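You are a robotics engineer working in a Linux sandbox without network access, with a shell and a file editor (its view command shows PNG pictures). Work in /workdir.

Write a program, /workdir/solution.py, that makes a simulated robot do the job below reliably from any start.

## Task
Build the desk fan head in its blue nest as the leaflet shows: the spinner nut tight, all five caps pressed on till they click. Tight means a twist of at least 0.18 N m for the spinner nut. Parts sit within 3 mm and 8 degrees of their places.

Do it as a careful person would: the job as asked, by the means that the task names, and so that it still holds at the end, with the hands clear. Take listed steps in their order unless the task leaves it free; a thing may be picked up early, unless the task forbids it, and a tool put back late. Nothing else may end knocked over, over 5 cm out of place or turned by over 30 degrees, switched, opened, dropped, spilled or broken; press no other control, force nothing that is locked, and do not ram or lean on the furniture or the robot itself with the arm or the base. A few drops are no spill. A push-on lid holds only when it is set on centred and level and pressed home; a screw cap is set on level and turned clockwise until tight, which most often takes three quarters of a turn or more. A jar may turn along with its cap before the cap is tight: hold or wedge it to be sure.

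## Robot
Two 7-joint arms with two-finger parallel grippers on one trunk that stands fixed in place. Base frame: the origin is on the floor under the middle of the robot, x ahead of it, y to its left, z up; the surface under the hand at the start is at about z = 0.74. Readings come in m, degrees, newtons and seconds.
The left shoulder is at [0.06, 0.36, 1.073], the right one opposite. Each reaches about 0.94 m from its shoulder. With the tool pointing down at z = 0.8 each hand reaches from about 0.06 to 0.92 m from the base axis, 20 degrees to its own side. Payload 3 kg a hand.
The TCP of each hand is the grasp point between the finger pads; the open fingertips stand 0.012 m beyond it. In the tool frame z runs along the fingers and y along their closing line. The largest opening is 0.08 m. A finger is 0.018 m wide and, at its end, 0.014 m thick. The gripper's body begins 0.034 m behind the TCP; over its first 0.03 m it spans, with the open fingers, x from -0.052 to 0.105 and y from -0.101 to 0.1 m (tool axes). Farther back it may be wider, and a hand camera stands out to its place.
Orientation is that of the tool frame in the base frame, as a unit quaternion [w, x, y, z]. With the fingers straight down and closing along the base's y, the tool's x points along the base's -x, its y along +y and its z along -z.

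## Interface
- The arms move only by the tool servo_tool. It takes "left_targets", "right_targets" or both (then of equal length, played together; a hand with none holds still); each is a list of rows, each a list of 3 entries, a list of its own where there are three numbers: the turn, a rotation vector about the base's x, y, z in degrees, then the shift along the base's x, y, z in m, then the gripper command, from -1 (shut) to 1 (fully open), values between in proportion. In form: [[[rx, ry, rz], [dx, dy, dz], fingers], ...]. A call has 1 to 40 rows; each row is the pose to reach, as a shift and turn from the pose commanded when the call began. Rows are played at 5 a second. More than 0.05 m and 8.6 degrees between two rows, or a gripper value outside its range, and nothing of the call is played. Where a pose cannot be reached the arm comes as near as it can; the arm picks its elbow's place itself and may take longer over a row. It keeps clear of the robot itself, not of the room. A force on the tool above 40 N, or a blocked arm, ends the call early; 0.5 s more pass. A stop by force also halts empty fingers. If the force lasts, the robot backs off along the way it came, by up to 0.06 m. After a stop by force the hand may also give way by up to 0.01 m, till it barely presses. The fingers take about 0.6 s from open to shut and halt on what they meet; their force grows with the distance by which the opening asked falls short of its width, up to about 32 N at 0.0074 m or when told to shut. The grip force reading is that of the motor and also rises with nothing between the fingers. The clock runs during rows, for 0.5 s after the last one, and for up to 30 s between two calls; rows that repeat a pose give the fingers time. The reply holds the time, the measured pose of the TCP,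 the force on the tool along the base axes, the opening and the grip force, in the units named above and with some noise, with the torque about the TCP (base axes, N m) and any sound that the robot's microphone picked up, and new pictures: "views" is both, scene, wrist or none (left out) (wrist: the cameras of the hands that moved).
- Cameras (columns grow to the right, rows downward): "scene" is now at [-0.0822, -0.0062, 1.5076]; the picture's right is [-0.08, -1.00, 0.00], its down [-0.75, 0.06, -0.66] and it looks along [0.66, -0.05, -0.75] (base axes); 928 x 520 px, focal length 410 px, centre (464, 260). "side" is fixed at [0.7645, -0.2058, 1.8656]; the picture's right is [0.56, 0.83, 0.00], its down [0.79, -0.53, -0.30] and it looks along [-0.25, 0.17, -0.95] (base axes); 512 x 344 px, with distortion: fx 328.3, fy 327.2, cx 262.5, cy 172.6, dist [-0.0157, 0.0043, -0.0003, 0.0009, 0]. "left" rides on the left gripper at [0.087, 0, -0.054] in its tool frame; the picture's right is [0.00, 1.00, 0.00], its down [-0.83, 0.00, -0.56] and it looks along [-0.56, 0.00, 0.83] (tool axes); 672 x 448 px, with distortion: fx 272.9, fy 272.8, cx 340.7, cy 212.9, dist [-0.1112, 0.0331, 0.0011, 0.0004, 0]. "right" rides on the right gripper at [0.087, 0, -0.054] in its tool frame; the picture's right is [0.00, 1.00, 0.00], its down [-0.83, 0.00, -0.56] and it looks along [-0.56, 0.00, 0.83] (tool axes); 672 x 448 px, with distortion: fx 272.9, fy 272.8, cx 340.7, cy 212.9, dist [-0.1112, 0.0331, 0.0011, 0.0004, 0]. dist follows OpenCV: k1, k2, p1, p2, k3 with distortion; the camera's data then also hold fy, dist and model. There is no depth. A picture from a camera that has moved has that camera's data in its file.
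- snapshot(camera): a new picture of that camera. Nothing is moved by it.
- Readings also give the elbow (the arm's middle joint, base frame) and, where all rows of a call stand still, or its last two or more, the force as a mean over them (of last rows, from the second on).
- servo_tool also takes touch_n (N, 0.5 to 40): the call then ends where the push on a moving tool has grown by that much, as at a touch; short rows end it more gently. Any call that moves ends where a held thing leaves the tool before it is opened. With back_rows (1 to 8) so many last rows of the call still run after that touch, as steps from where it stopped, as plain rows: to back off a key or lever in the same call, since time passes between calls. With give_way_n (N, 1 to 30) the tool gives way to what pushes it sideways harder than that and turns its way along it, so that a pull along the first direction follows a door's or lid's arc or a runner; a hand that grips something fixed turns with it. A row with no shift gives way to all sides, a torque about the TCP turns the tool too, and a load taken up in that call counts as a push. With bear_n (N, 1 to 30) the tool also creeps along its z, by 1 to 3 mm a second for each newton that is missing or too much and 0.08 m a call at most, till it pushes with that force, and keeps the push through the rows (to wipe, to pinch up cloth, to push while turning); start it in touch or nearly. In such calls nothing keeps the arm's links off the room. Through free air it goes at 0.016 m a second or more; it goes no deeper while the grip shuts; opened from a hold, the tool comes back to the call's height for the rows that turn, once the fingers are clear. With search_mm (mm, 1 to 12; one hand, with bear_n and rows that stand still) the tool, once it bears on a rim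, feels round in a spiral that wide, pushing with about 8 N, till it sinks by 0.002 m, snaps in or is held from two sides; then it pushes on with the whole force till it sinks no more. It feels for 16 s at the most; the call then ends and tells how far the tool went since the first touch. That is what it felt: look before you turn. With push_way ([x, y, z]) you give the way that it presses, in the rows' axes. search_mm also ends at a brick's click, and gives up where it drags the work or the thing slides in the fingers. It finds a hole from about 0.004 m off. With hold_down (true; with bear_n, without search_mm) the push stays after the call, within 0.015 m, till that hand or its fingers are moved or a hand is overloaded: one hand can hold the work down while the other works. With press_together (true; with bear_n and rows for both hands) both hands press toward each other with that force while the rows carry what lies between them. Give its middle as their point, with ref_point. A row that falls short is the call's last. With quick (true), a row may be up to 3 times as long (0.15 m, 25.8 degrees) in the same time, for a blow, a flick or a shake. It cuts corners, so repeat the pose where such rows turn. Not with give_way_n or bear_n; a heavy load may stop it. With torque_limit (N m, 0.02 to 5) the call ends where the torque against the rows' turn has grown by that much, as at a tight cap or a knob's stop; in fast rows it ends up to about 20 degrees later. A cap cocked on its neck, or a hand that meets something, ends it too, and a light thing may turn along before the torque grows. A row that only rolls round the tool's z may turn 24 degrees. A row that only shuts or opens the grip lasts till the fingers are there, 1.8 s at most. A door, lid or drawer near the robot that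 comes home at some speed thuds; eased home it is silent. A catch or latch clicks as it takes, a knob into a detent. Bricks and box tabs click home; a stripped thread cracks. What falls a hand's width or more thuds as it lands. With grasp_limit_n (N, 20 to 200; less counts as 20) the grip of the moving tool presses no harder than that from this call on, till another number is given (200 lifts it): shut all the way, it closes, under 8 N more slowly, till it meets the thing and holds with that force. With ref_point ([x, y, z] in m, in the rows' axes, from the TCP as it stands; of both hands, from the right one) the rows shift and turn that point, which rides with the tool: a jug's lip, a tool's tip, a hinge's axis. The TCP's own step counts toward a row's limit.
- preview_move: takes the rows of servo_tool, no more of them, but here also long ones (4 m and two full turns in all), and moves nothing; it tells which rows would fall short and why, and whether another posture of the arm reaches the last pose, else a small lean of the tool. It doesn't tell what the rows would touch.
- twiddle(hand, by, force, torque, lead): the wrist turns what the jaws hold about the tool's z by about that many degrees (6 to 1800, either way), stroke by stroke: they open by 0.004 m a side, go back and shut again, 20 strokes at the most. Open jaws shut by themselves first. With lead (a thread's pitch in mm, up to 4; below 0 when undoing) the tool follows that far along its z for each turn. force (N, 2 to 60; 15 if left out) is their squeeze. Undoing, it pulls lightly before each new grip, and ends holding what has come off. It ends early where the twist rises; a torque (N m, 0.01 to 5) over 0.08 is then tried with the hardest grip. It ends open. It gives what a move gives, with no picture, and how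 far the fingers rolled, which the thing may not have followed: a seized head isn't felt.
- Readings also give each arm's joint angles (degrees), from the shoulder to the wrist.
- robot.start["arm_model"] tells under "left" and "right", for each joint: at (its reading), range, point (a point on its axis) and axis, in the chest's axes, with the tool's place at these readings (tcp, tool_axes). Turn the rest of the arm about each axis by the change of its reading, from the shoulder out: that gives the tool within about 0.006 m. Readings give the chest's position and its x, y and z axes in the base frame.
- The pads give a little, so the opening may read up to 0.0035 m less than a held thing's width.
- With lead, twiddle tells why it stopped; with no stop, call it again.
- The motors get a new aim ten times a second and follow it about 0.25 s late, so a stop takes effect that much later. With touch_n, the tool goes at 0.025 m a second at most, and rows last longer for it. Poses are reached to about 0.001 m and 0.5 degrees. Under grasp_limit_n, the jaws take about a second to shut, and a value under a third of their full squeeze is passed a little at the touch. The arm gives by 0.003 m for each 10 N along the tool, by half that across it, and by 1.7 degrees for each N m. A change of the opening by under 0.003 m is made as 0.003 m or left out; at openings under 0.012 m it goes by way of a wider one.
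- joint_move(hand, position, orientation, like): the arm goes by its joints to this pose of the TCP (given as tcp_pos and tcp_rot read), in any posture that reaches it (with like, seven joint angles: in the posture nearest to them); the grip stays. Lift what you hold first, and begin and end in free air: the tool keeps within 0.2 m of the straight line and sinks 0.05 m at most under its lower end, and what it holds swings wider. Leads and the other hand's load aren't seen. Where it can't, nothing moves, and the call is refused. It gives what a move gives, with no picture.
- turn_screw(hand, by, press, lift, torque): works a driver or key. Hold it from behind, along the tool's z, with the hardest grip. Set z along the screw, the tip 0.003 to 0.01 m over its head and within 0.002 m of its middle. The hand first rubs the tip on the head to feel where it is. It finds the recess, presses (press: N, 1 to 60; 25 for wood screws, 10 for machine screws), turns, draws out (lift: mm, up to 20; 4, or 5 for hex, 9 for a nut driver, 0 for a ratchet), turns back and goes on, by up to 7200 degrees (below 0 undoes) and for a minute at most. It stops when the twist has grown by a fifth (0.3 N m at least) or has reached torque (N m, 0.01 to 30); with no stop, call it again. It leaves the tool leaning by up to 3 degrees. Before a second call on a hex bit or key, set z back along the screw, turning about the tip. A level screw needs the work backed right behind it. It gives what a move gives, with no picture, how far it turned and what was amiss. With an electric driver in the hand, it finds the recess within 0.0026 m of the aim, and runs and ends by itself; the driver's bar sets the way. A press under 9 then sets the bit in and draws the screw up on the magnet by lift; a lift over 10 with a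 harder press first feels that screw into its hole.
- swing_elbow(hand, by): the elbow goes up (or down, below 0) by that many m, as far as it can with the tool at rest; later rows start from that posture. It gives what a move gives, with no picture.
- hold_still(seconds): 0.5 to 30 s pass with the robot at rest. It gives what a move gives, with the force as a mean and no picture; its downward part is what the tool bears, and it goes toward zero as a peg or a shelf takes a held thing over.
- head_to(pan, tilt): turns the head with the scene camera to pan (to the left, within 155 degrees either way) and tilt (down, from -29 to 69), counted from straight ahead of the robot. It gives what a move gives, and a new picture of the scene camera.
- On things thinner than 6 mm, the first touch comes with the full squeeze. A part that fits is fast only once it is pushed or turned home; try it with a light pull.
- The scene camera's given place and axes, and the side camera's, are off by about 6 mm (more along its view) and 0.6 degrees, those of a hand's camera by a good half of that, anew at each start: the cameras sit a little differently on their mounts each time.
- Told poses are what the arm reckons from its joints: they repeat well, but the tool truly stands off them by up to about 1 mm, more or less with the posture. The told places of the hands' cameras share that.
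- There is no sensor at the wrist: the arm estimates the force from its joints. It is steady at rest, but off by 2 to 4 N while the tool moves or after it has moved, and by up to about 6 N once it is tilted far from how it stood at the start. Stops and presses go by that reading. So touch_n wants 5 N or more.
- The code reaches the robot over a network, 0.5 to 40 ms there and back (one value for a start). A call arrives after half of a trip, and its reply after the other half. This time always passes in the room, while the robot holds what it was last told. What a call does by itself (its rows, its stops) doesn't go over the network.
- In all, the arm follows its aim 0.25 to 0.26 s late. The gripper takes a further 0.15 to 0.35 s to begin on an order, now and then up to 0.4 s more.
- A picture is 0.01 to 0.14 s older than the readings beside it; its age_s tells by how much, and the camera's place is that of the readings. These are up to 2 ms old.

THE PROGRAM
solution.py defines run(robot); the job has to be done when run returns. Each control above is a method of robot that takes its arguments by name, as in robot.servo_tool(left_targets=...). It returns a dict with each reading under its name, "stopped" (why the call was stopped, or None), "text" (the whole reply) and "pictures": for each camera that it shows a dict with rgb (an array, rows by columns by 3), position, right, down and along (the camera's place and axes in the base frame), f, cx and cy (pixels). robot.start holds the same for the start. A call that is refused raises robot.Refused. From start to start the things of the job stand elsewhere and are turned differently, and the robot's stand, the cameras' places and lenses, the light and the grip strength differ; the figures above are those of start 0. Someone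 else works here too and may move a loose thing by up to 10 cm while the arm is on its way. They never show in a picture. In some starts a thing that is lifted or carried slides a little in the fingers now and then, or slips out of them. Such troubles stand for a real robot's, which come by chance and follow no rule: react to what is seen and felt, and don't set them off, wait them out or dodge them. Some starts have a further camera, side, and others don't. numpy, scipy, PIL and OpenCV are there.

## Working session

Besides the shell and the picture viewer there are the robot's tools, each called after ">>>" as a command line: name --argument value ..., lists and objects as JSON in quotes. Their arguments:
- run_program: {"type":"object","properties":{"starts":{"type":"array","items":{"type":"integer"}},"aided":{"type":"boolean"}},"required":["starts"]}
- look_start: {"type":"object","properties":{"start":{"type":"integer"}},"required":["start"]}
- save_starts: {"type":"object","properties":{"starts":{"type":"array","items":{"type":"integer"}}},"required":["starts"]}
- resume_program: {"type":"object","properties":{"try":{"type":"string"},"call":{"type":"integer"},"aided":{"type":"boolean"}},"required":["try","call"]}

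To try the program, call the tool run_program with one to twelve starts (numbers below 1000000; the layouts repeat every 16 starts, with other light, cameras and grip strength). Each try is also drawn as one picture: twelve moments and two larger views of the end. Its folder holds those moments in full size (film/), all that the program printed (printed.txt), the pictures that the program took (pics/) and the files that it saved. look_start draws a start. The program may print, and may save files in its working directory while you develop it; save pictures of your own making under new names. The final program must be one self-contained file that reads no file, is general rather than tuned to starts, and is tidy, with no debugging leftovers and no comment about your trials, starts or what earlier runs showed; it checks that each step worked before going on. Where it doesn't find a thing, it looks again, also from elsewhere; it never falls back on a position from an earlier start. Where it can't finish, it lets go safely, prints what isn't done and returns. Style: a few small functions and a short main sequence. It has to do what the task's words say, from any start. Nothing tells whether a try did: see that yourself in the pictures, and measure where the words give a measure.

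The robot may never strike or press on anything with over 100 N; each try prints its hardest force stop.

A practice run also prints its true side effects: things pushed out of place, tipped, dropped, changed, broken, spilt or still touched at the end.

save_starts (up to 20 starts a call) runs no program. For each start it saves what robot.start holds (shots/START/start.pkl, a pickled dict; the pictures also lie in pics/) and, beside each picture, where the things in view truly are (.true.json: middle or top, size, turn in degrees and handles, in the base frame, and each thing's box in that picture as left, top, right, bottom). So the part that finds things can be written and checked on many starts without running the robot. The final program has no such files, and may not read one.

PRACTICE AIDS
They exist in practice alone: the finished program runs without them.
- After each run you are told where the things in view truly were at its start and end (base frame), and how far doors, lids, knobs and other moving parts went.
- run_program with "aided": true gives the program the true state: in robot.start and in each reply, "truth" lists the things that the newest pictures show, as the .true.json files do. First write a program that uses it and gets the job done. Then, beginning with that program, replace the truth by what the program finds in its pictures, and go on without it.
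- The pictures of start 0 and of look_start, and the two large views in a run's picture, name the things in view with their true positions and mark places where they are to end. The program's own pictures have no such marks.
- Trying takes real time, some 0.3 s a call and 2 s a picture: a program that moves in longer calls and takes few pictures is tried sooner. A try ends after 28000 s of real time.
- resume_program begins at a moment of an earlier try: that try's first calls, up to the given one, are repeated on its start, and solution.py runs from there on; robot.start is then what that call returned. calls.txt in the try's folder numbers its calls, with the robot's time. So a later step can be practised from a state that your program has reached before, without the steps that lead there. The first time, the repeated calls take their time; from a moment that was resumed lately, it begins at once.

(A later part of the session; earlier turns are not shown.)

```bash
cd /workdir; cat src/85_* src/90_*; cat exp/dev.py; cat exp/common.py; cat tools/lg.sh tools/sub.py tools/offline_tail.py; ls exp tools runs
```

```text
# ---------------------------------------------------------------- handling parts

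def fit_load(arm, view, slides=(np.eye(4),), freedom=(1, 0.3, 0.7, 0.5, 2, 0.5)):
    """Fits the part in the hand to a view, starting from the likeliest of these slides; tells how well the view agrees."""
    kind, guesses = arm.load.kind, view.tool @ np.array(slides) @ arm.load.frame
    if len(guesses) > 1:
        patch = Patch(view, view.tool[:3, 3], SIGNS[kind][0], view.screens, 1.9 * MM)
        guesses = guesses[np.argsort(-patch.score(CLOUDS[kind], guesses))[:4]]
    frame, agreement = max((locate([view], SHAPES[kind], guess, freedom, pivot=view.tool, reaches=(5, 3, 2, 2)) for guess in guesses),
                           key=lambda result: result[1])
    log('  load', kind, show(inverse(arm.load.frame) @ inverse(view.tool) @ frame), round(agreement, 2), 'w', mm(arm.width)); keep('load', kind, [view], frame)  # dev
    arm.load.frame = inverse(view.tool) @ frame
    return agreement


def close_up(bench, way):
    """Hovers over the thing to be taken and measures it, and the parts round it, from close by."""
    arm, thing, tool = way.arm, way.thing, way.frame @ way.grip.tool
    arm.open(way.grip.opening, 1)
    travel(bench, arm, shift(z=45 * MM) @ tool, way.joints)
    views = look_round(bench, arm)
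    frame, agreement = refine(thing, views, bench.things())
    latest = refine(Thing(thing.kind, frame), views[-1:], bench.things(without=thing))[1]
    log('  see', thing.kind, show(inverse(thing.frame) @ frame), round(agreement, 2), round(latest, 2), len(views)); keep('see', thing.kind, views, frame)  # dev
    expect(min(agreement, 1.5 * latest) > 0.35, f"the {thing.kind} is not where it was")
    correction, thing.frame = frame[:3, 3] - thing.frame[:3, 3], frame
    for other in bench.loose:
        if other is not thing and np.linalg.norm(other.middle() - tool[:3, 3]) < 0.07:
            frame, agreement = refine(other, views, bench.things())
            log('    near', other.kind, show(inverse(other.frame) @ frame), round(agreement, 2))  # dev
            other.frame = frame if agreement > 0.45 else other.frame


def stand_up(arm):
    """Shuts the fingers on a lying blade's root, which stands it on its peg, and slides them up to take it higher."""
    arm.open(0)
    arm.open(0)
    expect(10 * MM < arm.width < 13 * MM, "the blade did not stand up")
    arm.open(arm.width + 3.2 * MM)
    arm.line(shift(z=9.5 * MM) @ arm.aim, 0.02, rest=1)


def take(bench, way, grips, goal):
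    """Picks a thing up."""
    arm, thing = way.arm, way.thing
    log('TAKE', thing.kind, arm.side, round(way.cost, 1), getattr(grips, '__name__', ''), goal and goal.base.kind, show(way.frame @ way.grip.tool))  # dev
    close_up(bench, way)
    way = best_way(bench, thing, grips(thing), goal, like=way)
    expect(way, f"the {thing.kind} cannot be taken as it lies")
    grip, tool = way.grip, way.frame @ way.grip.tool
    arm.open(grip.opening, 3)
    hover = shift(z=45 * MM) @ tool
    if apart(arm.aim, hover)[1] < 20:
        arm.line(hover, 0.05)
    else:
        travel(bench, arm, hover, way.joints)
    short = lower(arm, tool, touch=7)
    expect(short < 2.5 * MM, f"the fingers met something beside the {thing.kind}")
    upending = grip.held is not None and grip.held is not grip.tool
    if upending:
        stand_up(arm)
    arm.open(0, 6)
    log('  shut', mm(short), mm(arm.width), mm(grip.width), show(inverse(tool) @ arm.tool))  # dev
    expect(arm.width > 0.5 * grip.width, f"the fingers missed the {thing.kind}")
    held = inverse(grip.held) if upending else inverse(arm.tool) @ way.frame
    if grip.held is not None:
        held = shift(y=-carry(held, (grip.held[:3, 3]))[1]) @ held
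    arm.load = Thing(thing.kind, held)
    arm.load.width = arm.width
    bench.loose, bench.fan = ([other for other in things if other is not thing] for things in (bench.loose, bench.fan))
    if upending:
        slides = [shift(x * MM, 0, z * MM) @ turn("y", pitch) for x in range(-14, 15, 2) for z in (-1, 1) for pitch in range(-16, 17, 4)]
        fit_load(arm, arm.look(), slides, (3, 0.3, 1, 0.7, 4, 0.7))
    expect(grip.held is None or abs(arm.width - grip.width) < 2.5 * MM, f"the {thing.kind} sits badly in the fingers")
    rise(bench, arm)
    if grip.held is not None:
        fit_load(arm, arm.look())


def let_go(arm):
    """Opens the fingers just enough and draws them up off the part; gives the part where it was let go."""
    thing = Thing(arm.load.kind, arm.tool @ arm.load.frame)
    arm.open(arm.load.width + 5 * MM, 5)
    arm.load = None
    arm.line(shift(z=12 * MM) @ arm.aim, 0.03)
    arm.line(shift(z=30 * MM) @ arm.aim, 0.08, rest=1)
    return thing


def put_down(bench, arm):
    """Sets the part in the hand on a free spot of the bench and sees how it has come to lie."""
    tool, joints = resting_pose(bench, arm)
    log('PUT', arm.load.kind, show(tool))  # dev
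    travel(bench, arm, shift(z=50 * MM) @ tool, joints)
    short = lower(arm, shift(z=-1 * MM) @ tool, touch=6)
    log('  short', mm(short))  # dev
    expect(short < (12 if arm.load.kind == "blade" else 6) * MM, f"the spot for the {arm.load.kind} is not free")
    thing = let_go(arm)
    bench.loose.append(thing)
    views, middle = look_round(bench, arm), thing.middle()
    found = find(thing.kind, views, middle[:2, None] + (-0.04, 0.04), bench.things(without=thing))
    keep('put', thing.kind, views, found.frame if found else thing.frame)  # dev
    expect(found, f"the {thing.kind} is not where it was put")
    thing.frame = found.frame


def line_up(bench, arm, goal):
    """Brings the part in the hand over the handiest of the goal's seats and measures both; gives that seat."""
    kind, base = arm.load.kind, goal.base
    costs, joints = rate_seats(arm, goal, [Grip(None, inverse(arm.load.frame), arm.width, 0, 0)], bench.cloud())
    best = (costs[0] + bench.whims(len(goal.seats))).argmin()
    expect(np.isfinite(costs[0, best]), f"the {kind} cannot be set in as it is held")
    seat = goal.seats[best]
    travel(bench, arm, shift(z=hover_height(kind, base.frame @ seat)) @ base.frame @ seat @ inverse(arm.load.frame), joints[0, best])
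    views, shape = look_round(bench, arm), SHAPES[base.kind].round_about(seat[:3, 3])
    fit_load(arm, views[-1])
    others = [(SHAPES[thing.kind], thing.frame) for thing in bench.things(without=base)
              if thing.kind != "nest" and np.linalg.norm(thing.middle() - arm.tool[:3, 3]) < 0.2]
    sightings = [(view, shape, view.screens + others + [(BULKS[kind], view.tool @ arm.load.frame)] * (kind != "guard")) for view in views]
    frame, agreement = fit(sightings, base.frame, (2, 2, 1, 0.3, 0.3, 3 if base.kind == "hub" else 1), pivot=base.frame @ shift(*seat[:3, 3] * (base.kind == "rack")))
    log('  base', base.kind, show(inverse(base.frame) @ frame), round(agreement, 2), len(views), round(costs[0, best], 1)); keep('base', base.kind, views, frame)  # dev
    expect(agreement > 0.25, f"the {base.kind} is not where it was")
    bench.adjust(base, frame)
    return frame @ seat


def sink(arm, seat, drop):
    """Lowers the part in the hand until it is no more than drop above its seat, feeling round for the hole if need be."""
    tool = shift(z=drop) @ seat @ inverse(arm.load.frame)
    arm.line(aloft(tool, arm.aim[2, 3]), 0.02, rest=1)
    short = lower(arm, shift(z=-1.5 * MM) @ tool, 0.01, 6) - 1.5 * MM
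    log('  sink', mm(short), mm((arm.tool - tool)[:2, 3]))  # dev
    if short > 3.5 * MM:
        arm.play([arm.aim] * 2, bear_n=8, search_mm=2.5, push_way=[0, 0, -1])
        short = lower(arm, shift(*(arm.tool - tool)[:2, 3], -1.5 * MM) @ tool, 0.01, 6) - 1.5 * MM
        log('  searched', mm(short), mm((arm.tool - tool)[:2, 3]))  # dev
    check_load(arm)
    return short < 3.5 * MM


def click(arm):
    """Presses a cap until it snaps home."""
    for force in (12, 16, 20, 24, 28):
        arm.play([arm.aim] * 8, bear_n=force, push_way=[0, 0, -1])
        if "snap" in arm.text or "click" in arm.text:
            log('  click', force, mm((arm.tool @ arm.load.frame)[2, 3] - TABLE))  # dev
            return True
    return False


def tighten(arm):
    """Turns the nut down its thread until it is tight."""
    for _ in range(8):
        arm.call(arm.robot.twiddle, hand=arm.side, by=720, force=30, torque=0.3, lead=1.25)
        if "rose to the torque asked for" in arm.text:
            log('  tight', mm((arm.tool @ arm.load.frame)[2, 3] - TABLE))  # dev
            return True
    return False


def set_in(bench, arm, goal):
    """Puts the part in the hand into one of the goal's seats, makes it fast and checks that it sits there."""
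    kind = arm.load.kind
    for attempt in range(3):
        seat = line_up(bench, arm, goal)
        if sink(arm, seat, goal.drop):
            break
    else:
        raise Failed(f"the {kind} does not go in")
    fast = tighten(arm) if kind == "nut" else click(arm) if kind.endswith("cap") else True
    thing = let_go(arm)
    view = arm.look()
    others = [(SHAPES[other.kind], other.frame) for other in bench.things() if np.linalg.norm(other.middle() - thing.middle()) < 0.12]
    frame, agreement = locate([view], SHAPES[kind], seat, (1, 1, 1, 2, 2, 2), others)
    log('  seated', kind, show(inverse(seat) @ frame), round(agreement, 2), fast); keep('seated', kind, [view], frame)  # dev
    thing.frame = frame if goal.base.kind == "rack" else seat
    (bench.loose if goal.base.kind == "rack" else bench.fan).append(thing)


# ---------------------------------------------------------------- the job

def move(bench, way, grips=any_grips, goal=None):
    """Takes a thing and puts it into the goal, or aside."""
    take(bench, way, grips, goal)
    if goal:
        set_in(bench, way.arm, goal)
    else:
        put_down(bench, way.arm)


def clear_surroundings(bench):
    """Moves aside what the fan would put out of reach; where even the bare back is in the way, it is lifted out for that."""
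    while len(bench.fan) < 2 and (things := stranded(bench)):
        ways = [best_way(bench, thing, any_grips(thing)) for thing in things]
        if bench.fan and not all(way and way.cost < AWKWARD for way in ways):
            ways = [best_way(bench, back, any_grips(back)) for back in bench.fan]
        expect(any(ways), f"the {things[0].kind} beside the nest cannot be taken")
        move(bench, min(filter(None, ways), key=lambda way: way.cost))


def missing(bench):
    return [kind for kind, count in COUNTS.items() for _ in range(count - len(bench.built(kind)))]


def build(bench):
    """Goes on with the job from however things are."""
    for arm in bench.arms:
        if arm.load:
            put_down(bench, arm)
    survey(bench)
    clear_surroundings(bench)
    moves = 0
    while missing(bench):
        wanted = missing(bench)
        move(bench, *next_move(bench, wanted[0]))
        moves += 1
        expect(moves < 8, f"no {wanted[0]} gets onto the fan")
        if missing(bench) != wanted:
            moves = bench.setbacks = 0


def run(robot):
    bench = Bench(robot)
    for arm in bench.arms:
        park(bench, arm)
    for arm in bench.arms:
        calibrate(bench, arm)
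    for _ in range(TRIES):
        try:
            build(bench)
            break
        except Failed as trouble:
            print(f"{trouble}; looking again")
            log('FAILED', trouble)  # dev
            bench.setbacks += 1
            for arm in bench.arms:
                if not arm.load and arm.fingers == -1:
                    arm.open(arm.width + 10 * MM)
    for arm in bench.arms:
        park(bench, arm)
    print("not done: " + ", ".join(missing(bench)) if missing(bench) else "the fan head is built")


# ---- development only
import pickle, time, traceback, os
np.set_printoptions(suppress=True, linewidth=200)
_LOG = open('log.txt', 'w')
_STORE = []
_REC = [None]
def log(*a):
    print(*a, file=_LOG, flush=True)
def mm(v, n=1):
    v = (np.array(v) * 1e3).round(n); return (v if n else v.astype(int)).tolist()
def keep(tag, *things):
    _STORE.append((tag, *[pack(t) for t in things]))
def pack(t):
    if isinstance(t, View):
        d = {k: v for k, v in t.__dict__.items() if k in ('camera', 'tool', 'width', 'focal', 'centre', 'lens', 'side', 'call')}; d['gains'] = t.arm.gains.copy(); d['_view'] = 2; return d
    if isinstance(t, (list, tuple)): return [pack(x) for x in t]
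    return t
def show(T):
    return f"{mm(T[:3,3])} {Rotation.from_matrix(T[:3,:3]).as_euler('ZYX',degrees=True).round(1).tolist()}".replace(', ', ',')
_look = Arm.look
def _look2(self):
    v = _look(self); v.call, v.side, v.arm = _REC[0].n, self.side, self; return v
Arm.look = _look2
class Recorder:
    def __init__(self, robot):
        self._r = robot; self.start = robot.start; self.Refused = robot.Refused; self.n = 0; self.truth = robot.start.get('truth'); _REC[0] = self; self.t = 0
    def __getattr__(self, name):
        def call(**kw):
            self.n += 1
            try:
                r = getattr(self._r, name)(**kw)
            except self.Refused as e:
                log(f'  #{self.n} {name} REFUSED {e}'); raise
            if 'truth' in r: self.truth = r['truth']
            side = kw.get('hand') or ('left' if 'left_targets' in kw else 'right')
            if side + '_tcp_pos' in r:
                self.t = r['time_s']
                o = {k: v for k, v in kw.items() if not k.endswith('targets') and k not in ('position', 'orientation', 'like', 'hand')}
                known = ('left_', 'right_', 'left joints', 'right joints', 'chest', 'head pan', 'time_s', 'pictures', 'stops so far')
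                extra = ' | '.join(l for l in r['text'].split('\n') if not l.startswith(known))
                log(f"  #{self.n} {name[:3]} {side[0]} t{r['time_s']:.0f} p{np.round(np.array(r[side+'_tcp_pos'])*1000,1).tolist()} F{r[side+'_force']} w{r[side+'_gripper_width']*1000:.1f} {o or ''} {extra}")
            return r
        return call
_run, _move = run, move
def move(bench, *a, **k):
    keep('state', _REC[0].n, [(t.kind, t.frame) for t in bench.fixtures], [(t.kind, t.frame) for t in bench.fan], [(t.kind, t.frame) for t in bench.loose], bench.area, [(x.mount, x.gains) for x in bench.arms])
    log(f'--- call {_REC[0].n} t {_REC[0].t:.0f}')
    return _move(bench, *a, **k)
def run(robot):
    t0 = time.process_time()
    if 'arm_model' in robot.start: keep('start', {**robot.start, 'pictures': {k: {a: b for a, b in p.items() if a != 'rgb'} for k, p in robot.start['pictures'].items()}})
    try:
        globals().get('experiment', _run)(Recorder(robot))
    except Exception:
        log(traceback.format_exc()); print(traceback.format_exc()[-600:])
    log('cpu', round(time.process_time() - t0), 'calls', _REC[0].n, 't', round(_REC[0].t))
    pickle.dump(_STORE, open('store.pkl', 'wb'))
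def restore(robot, folder, call, start):
    """The bench as it was at a logged state of an earlier try."""
    S = pickle.load(open(f'/workdir/runs/{folder}/store.pkl', 'rb'))
    _, n, fix, fan, loose, area, cams = [e for e in S if e[0] == 'state' and e[1] <= call][-1]
    now, first = robot.start, [e[1] for e in S if e[0] == 'start']
    robot.start = first[0] if first else pickle.load(open(f'/workdir/shots/{start}/start.pkl', 'rb')); keep('start', robot.start)
    b = Bench(robot); b.area = area
    b.fixtures, b.fan, b.loose = ([Thing(*t) for t in x] for x in (fix, fan, loose))
    for a, (m, g) in zip(b.arms, cams): a.read(now); a.mount, a.gains, a.fingers = m, g, a.width / 0.04 - 1
    return b
def finger_screen(v): return v.screens[0]
def goto(arm, T, zs=0.97, rest=1):
    up = arm.tool.copy(); up[2,3] = max(zs, up[2,3]); hi = T.copy(); hi[2,3] = max(zs, T[2,3])
    q, ok = arm.chain.solve([hi, T])
    if not ok.all(): log('unreachable', ok); raise Failed('unreachable')
    if up[2,3] - arm.tool[2,3] > 0.005: arm.line(up)
    arm.swing(hi, q[0])
    arm.line(T, rest=rest)
def calibrate(arm):
    views = []
    for w in (0.02, 0.05, 0.08):
        arm.open(w, 6); views.append(arm.look())
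    arm.mount, a = mount_from_fingers(views)
    log('mount', arm.side, show(arm.mount), a)
def sight(views, shape, extra=()):
    return [(v, shape, [finger_screen(v), *extra]) for v in views]
def around(arm, H, offsets=((-70, 35), (-70, -35), (0, 0)), first=True):
    views = []
    for k, (x, y) in enumerate(offsets):
        T = H @ shift(x * MM, y * MM)
        if k == 0 and first: goto(arm, T, rest=2)
        else: arm.line(T, rest=2)
        views.append(arm.look())
    return views
def locate0(arm, kind, guess, H, free=(3, 3, 1, 0, 0, 0), **kw):
    views = around(arm, H, **kw)
    P, a = fit(sight(views, SHAPES[kind]), guess, free)
    log('locate', kind, show(P), round(a, 2)); keep('locate', kind, views, P)
    return P
def inhand(arm, kind, rel, free=(1, .3, .5, .5, 2, .5)):
    v = arm.look()
    P, a = fit(sight([v], SHAPES[kind]), v.tool @ rel, free, (4, 3, 2, 2))
    new = inverse(v.tool) @ P
    log('inhand', kind, show(inverse(rel) @ new), round(a, 2), 'w', arm.width); keep('inhand', kind, [v], P)
    return new
def steps(arm, T, step, n, **kw):
    for k in range(n):
        T = shift(z=-step) @ T
        if not arm.line(T, rest=2, **kw): break
        if arm.force[2] > 12: break
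def mm(v): return (np.array(v) * 1e3).round(1).tolist()
def note(arm): return ' | '.join(l for l in arm.reply['text'].split('\n') if not l.startswith(('left', 'right', 'chest', 'head pan', 'time_s', 'pictures', 'stops so')))
def take(R, kind, xy, yaw=0, free=0, height=0.0135, tyaw=0):
    P = shift(*xy, TABLE) @ turn('z', yaw)
    G = P @ shift(z=height) @ downward(tyaw)
    R.open(0.08)
    P = locate0(R, kind, P, shift(z=0.04) @ G, (3, 3, 1, 0, 0, free))
    G = P @ shift(z=height) @ downward(tyaw)
    R.line(shift(z=0.004) @ G, 0.1); R.line(G, 0.01, rest=1)
    R.open(0, 6); rel = inverse(R.tool) @ P; R.line(shift(z=0.05) @ G, rest=2)
    rel = shift(y=-rel[1, 3]) @ rel
    return inhand(R, kind, rel, (.7, .3, .3, .5, 1, .5))
def setup(robot, both=False):
    L, R = Arm(robot, 'left'), Arm(robot, 'right')
    goto(L, shift(0.4, 0.45, 1.05) @ downward()); goto(R, shift(0.5, -0.15, 1.05) @ downward())
    if both: calibrate(L)
    calibrate(R)
    H = shift(0.605, -0.07, 0.88) @ downward()
    B = locate0(R, 'back', shift(0.6054, -0.0702, 0.74), H, (2, 2, 1, .1, .1, 1))
    return L, R, H, B
def spacer_on(R, B, H):
    rel = take(R, 'spacer', (0.4348, -0.072))
    goto(R, B @ shift(z=0.116) @ inverse(rel)); R.line(B @ shift(z=0.068) @ inverse(rel), 0.025, touch_n=8)
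    log('spacer', mm((inverse(B) @ R.tool @ rel)[:3, 3])); R.open(0.04, 5); R.line(H)
def hub_on(R, B, H):
    rel = take(R, 'hub', (0.46, -0.312), 10.5, 5, tyaw=-30)
    at = lambda z: B @ shift(z=z * MM) @ turn('z', 30) @ inverse(rel)
    goto(R, at(116)); R.line(at(82), 0.025, touch_n=8); R.line(at(66), 0.01, touch_n=6)
    log('hub', mm((inverse(B) @ R.tool @ rel)[:3, 3]), note(R)[:40]); R.open(0.07, 5); R.line(H); R.open(0.08)
    return locate0(R, 'hub', B @ shift(z=0.0673) @ turn('z', 30), H, (1, 1, 1, .5, .5, 3), first=False)
GRIP = shift(0.009, 0, 0.0145) @ downward()
def blade_from_rack(R, y):
    P = shift(0.4476, y, 0.7623) @ turn('y', 1.5) @ turn('x', -2.3)
    R.open(0.08); rack = (Shape([block((436, 456), (20, 340), (740, 762))]), np.eye(4))
    views = around(R, shift(z=0.04) @ P @ GRIP)
    P, a = fit(sight(views, SHAPES['blade'], [rack]), P, (2, 2, 1, 3, 3, 3)); log('rack blade', show(P), round(a, 2))
    G = P @ GRIP
    R.open(0.024); R.line(shift(z=0.004) @ G, 0.1); R.line(G, 0.01, rest=1)
    R.open(0, 6); rel = inverse(R.tool) @ P; R.line(P @ shift(z=0.015) @ GRIP, 0.02); log('pull', R.force.tolist()); R.line(shift(z=0.05) @ G, rest=2)
    return inhand(R, 'blade', shift(y=-rel[1, 3]) @ rel, (1, .3, 1, 1, 3, 1))
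def where(R, F, rel):
    P = inverse(F) @ R.tool @ rel; return mm(P[:3, 3]), np.round(R.force).astype(int).tolist(), note(R)[:16]
def resumed(robot, start=0):
    now = robot.start
    robot.start = pickle.load(open(f'/workdir/shots/{start}/start.pkl', 'rb'))
    L, R = Arm(robot, 'left'), Arm(robot, 'right')
    for a in (L, R): a.read(now); a.fingers = 1.0 if a.width > 0.07 else -1.0
    E = lambda p, e: pose(np.array(p) * MM, Rotation.from_euler('ZYX', e, degrees=True).as_matrix())
    L.mount = E([85.76, 0.8, -51.57], [90.14, 0, -34.29]); R.mount = E([85.54, 3.31, -54.0], [89.91, -0.11, -34.3])
    return L, R, shift(0.605, -0.07, 0.9) @ downward(), shift(0.60567, -0.07005, 0.7398) @ turn('z', -0.1)
BL = SHAPES['blade']; BPTS = BL.scatter(2.2 * MM); BMID = BPTS.mean(0)
def find_blade(views, place):
    rots = np.concatenate([[turn('z', y) @ turn('y', 17) @ turn('x', -44) for y in range(0, 360, 15)], poses(np.zeros((700, 3)), Rotation.random(700, 0).as_rotvec(degrees=True))])
    pat = [Patch(v, place, ORANGE, [finger_screen(v)]) for v in views]
    for k in range(2):
        px = []
        for v in views:
            ys, xs = np.nonzero(ORANGE(v.rgb) > 0.5); w = v.on_level(np.c_[xs, ys], TABLE + 0.009); px.append(w[np.linalg.norm(w - place, axis=1) < 0.06])
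        place = np.concatenate(px).mean(0)
    seeds = rots @ shift(*-BMID); seeds[:, :3, 3] += place; seeds[:, 2, 3] += TABLE - carry(seeds, BPTS)[..., 2].min(1)
    F, val = evolve(lambda f: sum(p.score(BPTS, f) for p in pat), seeds, BMID, np.array([3, 3, 3, 10, 10, 10]))
    return fit(sight(views, BL), F, (3, 3, 3, 6, 6, 6))
def held_blade(arm, guess):
    v = arm.look(); mid = np.array([0, 0, .007]); g = v.tool @ guess
    up = v.tool @ shift(y=-(guess @ shift(*mid))[1, 3]) @ guess
    flat = v.tool @ downward(); flat[:3, 3] = (up @ shift(*mid))[:3, 3]; flat[:3, 3] -= flat[:3, 1] * (flat[:3, 1] @ (flat[:3, 3] - v.tool[:3, 3]))
    seeds = np.array([g] + [flat @ shift(x * MM, 0, z * MM) @ turn('y', p) @ turn('x', r) @ shift(*-mid) for x in range(-6, 7, 3) for z in range(-6, 10, 3) for p in range(-50, 61, 8) for r in (-80, -60, -40, -20, 0)])
    pa = Patch(v, v.tool[:3, 3], ORANGE, [finger_screen(v)], 1.9 * MM)
    F, val = evolve(lambda f: pa.score(BPTS, f), seeds, mid, np.array([1, .5, 1, 3, 3, 1]), 8)
    F, a = fit(sight([v], BL), F, (3, 1, 3, 3, 6, 2)); keep('held', [v], F)
    return inverse(v.tool) @ F, a
#!/bin/bash
# compact log of a run: lg.sh RUN [all]
f=$(ls -d /workdir/runs/$1*/ | head -1)log.txt
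if [ -n "$2" ]; then sed -E 's/  #/#/; s/ +$//; s/, /,/g; s/the force on the tool changed by as much as was asked.*/TOUCH/' $f | grep -v '^   cand'; else grep -v '^  #' $f | grep -v '^   cand' | sed 's/, /,/g'; fi
def sub(f,a,b,n=1):
    f='/workdir/src/'+f if not f.startswith('/') else f
    import glob; f=glob.glob(f+'*')[0]
    s=open(f).read(); assert a in s,(f,a); open(f,'w').write(s.replace(a,b) if n==0 else s.replace(a,b,n))

import pickle, glob, time
np.set_printoptions(suppress=True, linewidth=200)
def log(*a): print(*a)
def keep(*a): pass
def mm(v, n=1):
    v = (np.array(v) * 1e3).round(n); return (v if n else v.astype(int)).tolist()
def show(T):
    return f"{mm(T[:3,3])} {Rotation.from_matrix(T[:3,:3]).as_euler('ZYX',degrees=True).round(1).tolist()}".replace(', ', ',')
class LazyView(View):
    def __getattr__(self, name):
        if name != 'rgb': raise AttributeError(name)
        self.rgb = cv2.imread(shot_files(self.folder)[self.call])[..., ::-1].astype(np.float32) * np.float32(self.gains); return self.rgb
_FOLDER = [None]
import functools, re
@functools.cache
def shot_files(folder):
    calls = [int(m) for m in re.findall(r'^  #(\d+) (?:\w+ [lr] |\w+ REF)', open(folder + '/log.txt').read(), re.M)]
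    total = re.findall(r'calls (\d+) t', open(folder + '/log.txt').read())
    shots = sorted(set(range(1, (int(total[-1]) if total else max(calls)) + 1)) - set(calls))
    files = sorted((f for f in glob.glob(folder + '/pics/*.png') if '/000_' not in f), key=lambda f: int(f.split('/')[-1].split('_')[0]))
    return dict(zip(shots[::-1], files[::-1]))
def finger_screen(v): return finger_shape(v.width), v.tool
def unpack(t):
    if isinstance(t, dict) and t.get('_view') == 2:
        v = LazyView.__new__(LazyView); v.__dict__.update(t); v.folder = _FOLDER[0]; v.screens = [finger_screen(v)]; return v
    if isinstance(t, dict) and '_view' in t:
        v = View.__new__(View); v.__dict__.update(t); v.rgb = t['rgb'].astype(np.float32); v.centre = np.where(np.abs(v.centre - [340.7, 212.9]) < 0.01, v.centre - 0.5, v.centre); v.screens = [finger_screen(v)]; return v
    if isinstance(t, (list, tuple)): return [unpack(x) for x in t]
    return t
def store(run, tags=None):
    f = glob.glob(f'/workdir/runs/{run}store.pkl' if run.endswith('/') else f'/workdir/runs/{run}*/store.pkl')[0]
    _FOLDER[0] = f[:-10]
    return [unpack(s) for s in pickle.load(open(f, 'rb')) if tags is None or s[0] in tags]
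def save(name, im): cv2.imwrite('/workdir/tmp/' + name, np.ascontiguousarray(np.clip(im, 0, 255).astype(np.uint8)[..., ::-1]))
def mont(ims, name, cols=2):
    ims = list(ims)
    while len(ims) % cols: ims.append(np.zeros_like(ims[0]))
    save(name, np.vstack([np.hstack(ims[k:k + cols]) for k in range(0, len(ims), cols)]))
def zoom(view, centre, half, k, marks=(), grid=0, gamma=1):
    hx, hy = (half, half) if np.isscalar(half) else half
    x0, y0 = int(centre[0] - hx), int(centre[1] - hy)
    M = np.array([[k, 0, -k * x0 + (k - 1) / 2], [0, k, -k * y0 + (k - 1) / 2]], float)
    im = np.clip(cv2.warpAffine(view.rgb, M, (int(2 * hx * k), int(2 * hy * k)), flags=cv2.INTER_CUBIC), 0, 255)
    im = (255 * (im / 255) ** gamma).astype(np.uint8)
    for uv, col in marks:
        for p in np.reshape(uv, (-1, 2)) @ M[:, :2].T + M[:, 2]:
            if np.all(np.abs(p) < 1e4): cv2.circle(im, (int(p[0] * 16), int(p[1] * 16)), 12, col, -1, cv2.LINE_AA, 4)
    if grid:
        for x in range(-(-x0 // grid) * grid, int(x0 + 2 * hx), grid):
            X = int((x - x0 + .5) * k); cv2.line(im, (X, 0), (X, 8), (255, 0, 255)); cv2.putText(im, str(x), (X - 10, 20), 0, .35, (255, 0, 255))
        for y in range(-(-y0 // grid) * grid, int(y0 + 2 * hy), grid):
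            Y = int((y - y0 + .5) * k); cv2.line(im, (0, Y), (8, Y), (255, 0, 255)); cv2.putText(im, str(y), (10, Y + 4), 0, .35, (255, 0, 255))
    return im
class FakeRobot:
    def __init__(self, s): self.start = pickle.load(open(f'/workdir/shots/{s}/start.pkl', 'rb'))
def overlay(view, items, half=70, k=4, centre=None, screens=(), gamma=1, grid=0):
    marks = []
    for shape, T in items:
        ch, px, ac, ol, w = edge_marks(view, shape, T, screens)
        marks += [(px[ol], (0, 255, 0)), (px[~ol], (0, 200, 255))]
    if centre is None: centre = np.concatenate([m[0] for m in marks]).mean(0)
    return zoom(view, centre, half, k, marks, grid, gamma)
exp:
calib.py
common.py
dev.py
devlib.py
e1.py
e10.py
e11.py
e2.py
e3.py
e4.py
e5.py
e6.py
e7.py
e8.py
e9.py
f1.py

runs:
002_start1
003_start0
004_start0
005_start0
006_start0
007_start0
007_start16
007_start32
008_start0
009_start0
010_start0
011_start0
012_start0
013_start0
014_start0
015_start0
016_start0
017_start0
017_start1
017_start2
017_start3
017_start4
017_start5
017_start6
017_start7
018_start10
018_start11
018_start12
018_start13
018_start14
018_start15
018_start8
018_start9
019_start0
020_start9
021_start9
022_start9
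023_start9
024_start0
025_start0
026_start0
027_start0
028_start0
029_start0
029_start3

tools:
b1.py
ba.py
ba2.py
base0.py
far.py
fingerfit.py
geo.py
h1.py
h2.py
h3.py
layouts.py
lg.sh
lib.py
m1.py
m2.py
m3.py
m4.py
m5.py
m6.py
m7.py
map.py
n1.py
offline_tail.py
olddata.py
p1.py
p2.py
pfit.py
sub.py
sym.py
symall.sh
t1.py
t2.py
v.py
why.py
```

```bash
cd /workdir; tools/lg.sh 029_start3 | cut -c1-220 | head -120; cat tools/v.py
```

```text
mount left [87.9,-1.7,-52.5] [90.0,-0.3,-34.3] 0.96
mount right [87.0,-2.2,-56.3] [90.0,-0.0,-34.1] 0.93
survey [('nest',[606,-171,740]),('leaflet',[870,-217,740]),('rack',[467,89,739]),('back',[606,-171,740]),('ring',[698,39,740]),('guard',[714,-394,738]),('disc',[513,-538,740]),('hub',[470,-392,739]),('nut',[566,-402,739]
--- call 39 t 56
TAKE spacer right 0.9 setting_grips back [445.2,-475.2,754.1] [165.0,-8.0,180.0]
  see spacer [-0.5,-0.2,-0.0] [-0.0,-0.0,0.0] 0.0 0.0 3
FAILED the spacer is not where it was
survey [('nest',[606,-171,740]),('leaflet',[870,-217,740]),('rack',[467,89,739]),('back',[606,-171,740]),('ring',[698,39,739]),('guard',[714,-394,739]),('disc',[513,-538,740]),('hub',[470,-392,739]),('nut',[566,-402,740]
--- call 74 t 128
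TAKE spacer right 1.3 setting_grips back [411.2,-511.8,754.0] [-150.0,-8.0,-180.0]
  see spacer [-1.2,0.6,-0.0] [-0.0,-0.0,0.0] 0.79 0.8 3
    near stud cap [-1.1,0.8,-0.3] [0.0,-0.0,0.0] 0.88
  shut 0.3 22.9 24.0 [-0.2,-0.0,-0.3] [-0.1,0.1,-0.0]
  load spacer [0.4,0.0,0.3] [0.0,1.0,-0.0] 0.56 w 22.9
  load spacer [0.2,0.1,-0.4] [-0.0,-1.6,0.0] 0.8 w 22.9
  base back [-0.4,0.9,-1.2] [-0.0,-0.1,-0.0] 0.84 3 0.2
  sink -1.3 [-0.2,-0.2]
  seated spacer [-0.8,0.1,0.5] [-0.0,0.9,0.1] 0.79 True
--- call 108 t 203
TAKE hub right 1.0 setting_grips back [470.4,-392.1,755.7] [165.0,-8.0,-180.0]
  see hub [-1.1,0.1,0.4] [-0.0,-0.0,0.0] 0.87 0.87 3
  shut -0.0 51.8 52.6 [0.0,0.2,0.0] [-0.1,-0.0,0.0]
  load hub [-0.0,-0.0,-0.3] [-0.0,0.0,0.1] 0.89 w 51.8
  load hub [-0.2,-0.1,0.2] [0.0,0.0,-0.1] 0.87 w 51.8
  base back [-0.3,0.5,0.1] [0.0,0.0,0.0] 0.8 3 0.3
  sink 0.1 [0.2,-0.1]
  seated hub [-0.4,0.3,0.7] [0.1,0.3,0.1] 0.84 True
--- call 144 t 259
TAKE blade right 1.0 root_grips hub [457.2,115.0,779.1] [180.0,-1.3,-178.2]
  see blade [-0.2,1.0,-0.0] [-0.0,0.6,-0.4] 0.75 0.82 3
    near blade [-0.4,1.3,-0.0] [-0.6,0.2,0.8] 0.68
  shut -0.1 11.1 11.7 [-0.2,-0.5,0.0] [-0.1,-0.0,0.2]
  load blade [-0.1,-0.0,0.3] [-0.4,-0.3,0.2] 0.57 w 11.1
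  load blade [-0.4,0.0,0.2] [0.2,-0.5,-0.1] 0.71 w 11.1
  base hub [-0.0,-0.1,-0.3] [0.1,0.0,0.1] 0.84 3 0.2
  sink 0.5 [-0.1,0.4]
  seated blade [0.3,-0.0,0.3] [-0.3,1.1,-0.6] 0.7 True
--- call 181 t 317
TAKE blade right 0.9 root_grips hub [457.0,66.1,779.2] [179.9,-1.8,-178.1]
  see blade [-0.1,0.1,0.0] [-0.1,-0.3,0.0] 0.8 0.84 3
  shut 0.0 11.1 11.7 [0.3,-0.4,-0.1] [0.1,-0.1,0.1]
  load blade [-0.1,-0.1,0.4] [-0.3,0.7,-0.2] 0.56 w 11.1
  load blade [-0.4,-0.0,0.0] [-0.1,-0.0,-0.3] 0.6 w 11.1
  base hub [0.6,0.8,-0.2] [-0.0,-0.1,0.0] 0.82 3 0.1
  sink 1.2 [-0.2,-0.1]
  seated blade [0.5,0.3,0.3] [0.3,1.5,0.6] 0.72 True
--- call 217 t 372
TAKE blade left 0.3 <lambda> rack [651.2,234.8,754.2] [-121.5,0.0,-180.0]
  see blade [0.6,-0.1,1.3] [0.1,0.2,-0.8] 0.72 0.73 3
  shut -0.4 11.5 11.7 [0.1,-0.1,-9.4] [-0.2,0.1,-0.1]
  load blade [-0.8,0.2,0.2] [-0.4,4.0,0.5] 0.53 w 11.5
  load blade [-0.0,-0.1,-0.0] [-0.4,0.2,0.3] 0.54 w 11.5
  load blade [-0.2,-0.1,-0.1] [-0.4,0.8,-0.0] 0.75 w 11.5
  base rack [0.4,1.0,0.6] [0.1,-0.9,0.2] 0.83 3 0.6
  sink 7.0 [0.5,-0.7]
  searched -1.9 [-2.3,0.2]
  seated blade [0.8,0.7,0.8] [-0.5,2.3,0.1] 0.8 True
--- call 262 t 444
TAKE blade left 0.9 root_grips hub [457.9,15.6,779.4] [179.6,-1.3,179.7]
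  see blade [-0.6,-0.2,0.8] [0.2,0.3,-0.6] 0.85 0.86 3
  shut 0.1 11.1 11.7 [-0.3,-0.1,-0.1] [0.1,-0.2,-0.2]
  load blade [-0.5,-0.1,0.2] [0.0,0.2,-0.4] 0.7 w 11.1
  load blade [-0.2,-0.0,-0.2] [-0.0,-0.6,-0.2] 0.72 w 11.1
  base hub [0.8,-0.7,0.1] [0.3,-0.1,-0.1] 0.9 3 0.2
  sink 0.7 [-0.0,0.1]
  seated blade [0.4,0.5,0.4] [1.3,1.5,0.8] 0.77 True
--- call 298 t 496
TAKE blade left 0.7 any_grips None [430.3,-83.9,757.0] [108.6,0.0,180.0]
  see blade [0.6,-0.8,0.4] [0.2,-0.2,-0.3] 0.77 0.8 3
  shut 0.3 11.8 22.8 [0.2,0.0,-0.3] [0.2,-0.0,-0.2]
PUT blade [602.0,169.6,761.5] [90.0,0.0,-162.0]
  short 0.1
--- call 331 t 554
TAKE blade right 0.3 <lambda> rack [594.0,175.6,754.2] [-86.6,0.0,180.0]
  see blade [0.8,0.5,0.1] [-0.4,-0.2,-0.6] 0.72 0.66 3
  shut 0.3 11.8 11.7 [0.2,-0.5,-9.8] [-0.1,0.0,0.2]
  load blade [10.3,-0.2,3.1] [-0.2,17.3,0.1] 0.55 w 11.8
  load blade [-0.6,0.4,0.1] [0.7,-0.7,-0.0] 0.59 w 11.8
FAILED the blade cannot be set in as it is held
PUT blade [552.9,180.5,763.1] [-150.0,0.0,-162.0]
  short -0.2
survey [('nest',[606,-171,740]),('leaflet',[870,-217,740]),('rack',[467,89,739]),('back',[605,-170,739]),('spacer',[605,-169,797]),('hub',[606,-170,806]),('blade',[590,-161,818]),('blade',[622,-161,818]),('blade',[606,-1
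--- call 395 t 652
TAKE blade left 0.6 <lambda> rack [561.6,177.9,754.2] [-148.3,0.0,-180.0]
  see blade [0.3,0.4,1.3] [-0.2,-0.2,0.7] 0.72 0.72 3
FAILED the blade did not stand up
survey [('nest',[606,-171,740]),('leaflet',[870,-217,740]),('rack',[467,89,739]),('back',[605,-170,739]),('spacer',[605,-169,797]),('hub',[606,-170,806]),('blade',[590,-161,818]),('blade',[622,-161,818]),('blade',[606,-1
--- call 436 t 731
TAKE blade right 3.4 <lambda> rack [466.0,281.6,754.2] [36.4,0.0,180.0]
  see blade [0.1,-0.7,0.3] [-0.1,0.3,-0.2] 0.72 0.65 3
  shut 0.4 11.1 11.7 [0.5,-0.4,-9.6] [-0.3,-0.1,-0.2]
  load blade [1.9,-0.1,2.1] [-0.3,8.2,-0.2] 0.48 w 11.1
  load blade [-0.1,-0.1,0.1] [-0.0,0.1,-0.3] 0.47 w 11.1
  load blade [-0.0,0.1,-0.3] [0.0,-0.3,-0.1] 0.55 w 11.1
  base rack [-0.0,1.1,0.6] [0.1,-0.9,0.1] 0.79 3 2.3
  sink 6.4 [-0.2,0.0]
  searched -0.6 [-2.0,-0.5]
  seated blade [0.8,0.3,0.9] [-0.2,2.4,0.0] 0.71 True
--- call 479 t 814
TAKE blade right 2.1 root_grips hub [457.5,15.5,779.3] [179.9,-1.5,179.9]
  see blade [-0.6,-0.1,0.4] [-0.1,0.5,-0.6] 0.76 0.84 3
  shut -0.4 11.1 11.7 [0.0,0.1,0.4] [-0.1,-0.1,-0.2]
  load blade [0.0,-0.2,0.3] [-0.2,0.5,-0.4] 0.5 w 11.1
  load blade [-0.6,-0.0,0.3] [-0.1,0.3,-0.2] 0.54 w 11.1
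  base hub [-1.2,0.4,0.1] [1.8,0.0,0.1] 0.72 3 1.4
  sink 1.0 [0.5,0.1]
  seated blade [0.4,-0.1,0.1] [-1.0,1.5,0.8] 0.78 True
--- call 516 t 868
TAKE blade left 0.0 any_grips None [572.5,203.5,755.6] [154.6,0.0,-180.0]
  see blade [-0.2,-0.5,-0.8] [-0.7,-0.6,-1.3] 0.77 0.74 3
  shut 0.1 11.5 22.6 [0.0,0.1,-0.1] [0.3,0.0,-0.1]
PUT blade [585.9,225.6,783.6] [139.9,-28.4,-159.4]
  short 0.1
--- call 550 t 927
TAKE blade left 0.0 any_grips None [593.3,228.5,755.6] [160.0,0.0,180.0]
  see blade [0.2,-0.0,-0.4] [-0.7,-0.5,-0.4] 0.77 0.74 3
  shut 0.5 11.5 22.5 [-0.5,-0.1,-0.4] [-0.1,0.1,-0.1]
PUT blade [586.4,240.2,783.4] [139.9,-28.4,-159.4]
  short -0.4
--- call 583 t 982
from lib import *
import sys
# v.py RUN TAG [kind] [i0] [n] : overlays of kept fits
run,tag=sys.argv[1:3]; kind=sys.argv[3] if len(sys.argv)>3 else ''; i0=int(sys.argv[4]) if len(sys.argv)>4 else 0; n=int(sys.argv[5]) if len(sys.argv)>5 else 6
S=[e for e in store(run,tag.split(',')) if kind in e[1]]; print(len(S),[e[2][-1].call for e in S])
S=[e for e in S if e[2][-1].call>=i0][:n]; ims=[]
for t,k,vs,F in S:
    for v in vs:
        big=k in('back','ring','guard','rack'); c=np.clip(v.project(carry(F,CLOUDS[k].mean(0))),[100,80],[572,368]) if not big else np.array([336,224])
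        im=overlay(v,[(SHAPES[k],F)],(336,252) if big else (96,72),400/672 if big else 400/192,c,v.screens)[:300,:400]; im=cv2.resize(im,(400,300)); cv2.putText(im,f'{t} {v.call}',(5,15),0,.5,(255,0,255)); ims.append(im)
mont(ims,'a.png',3)
```

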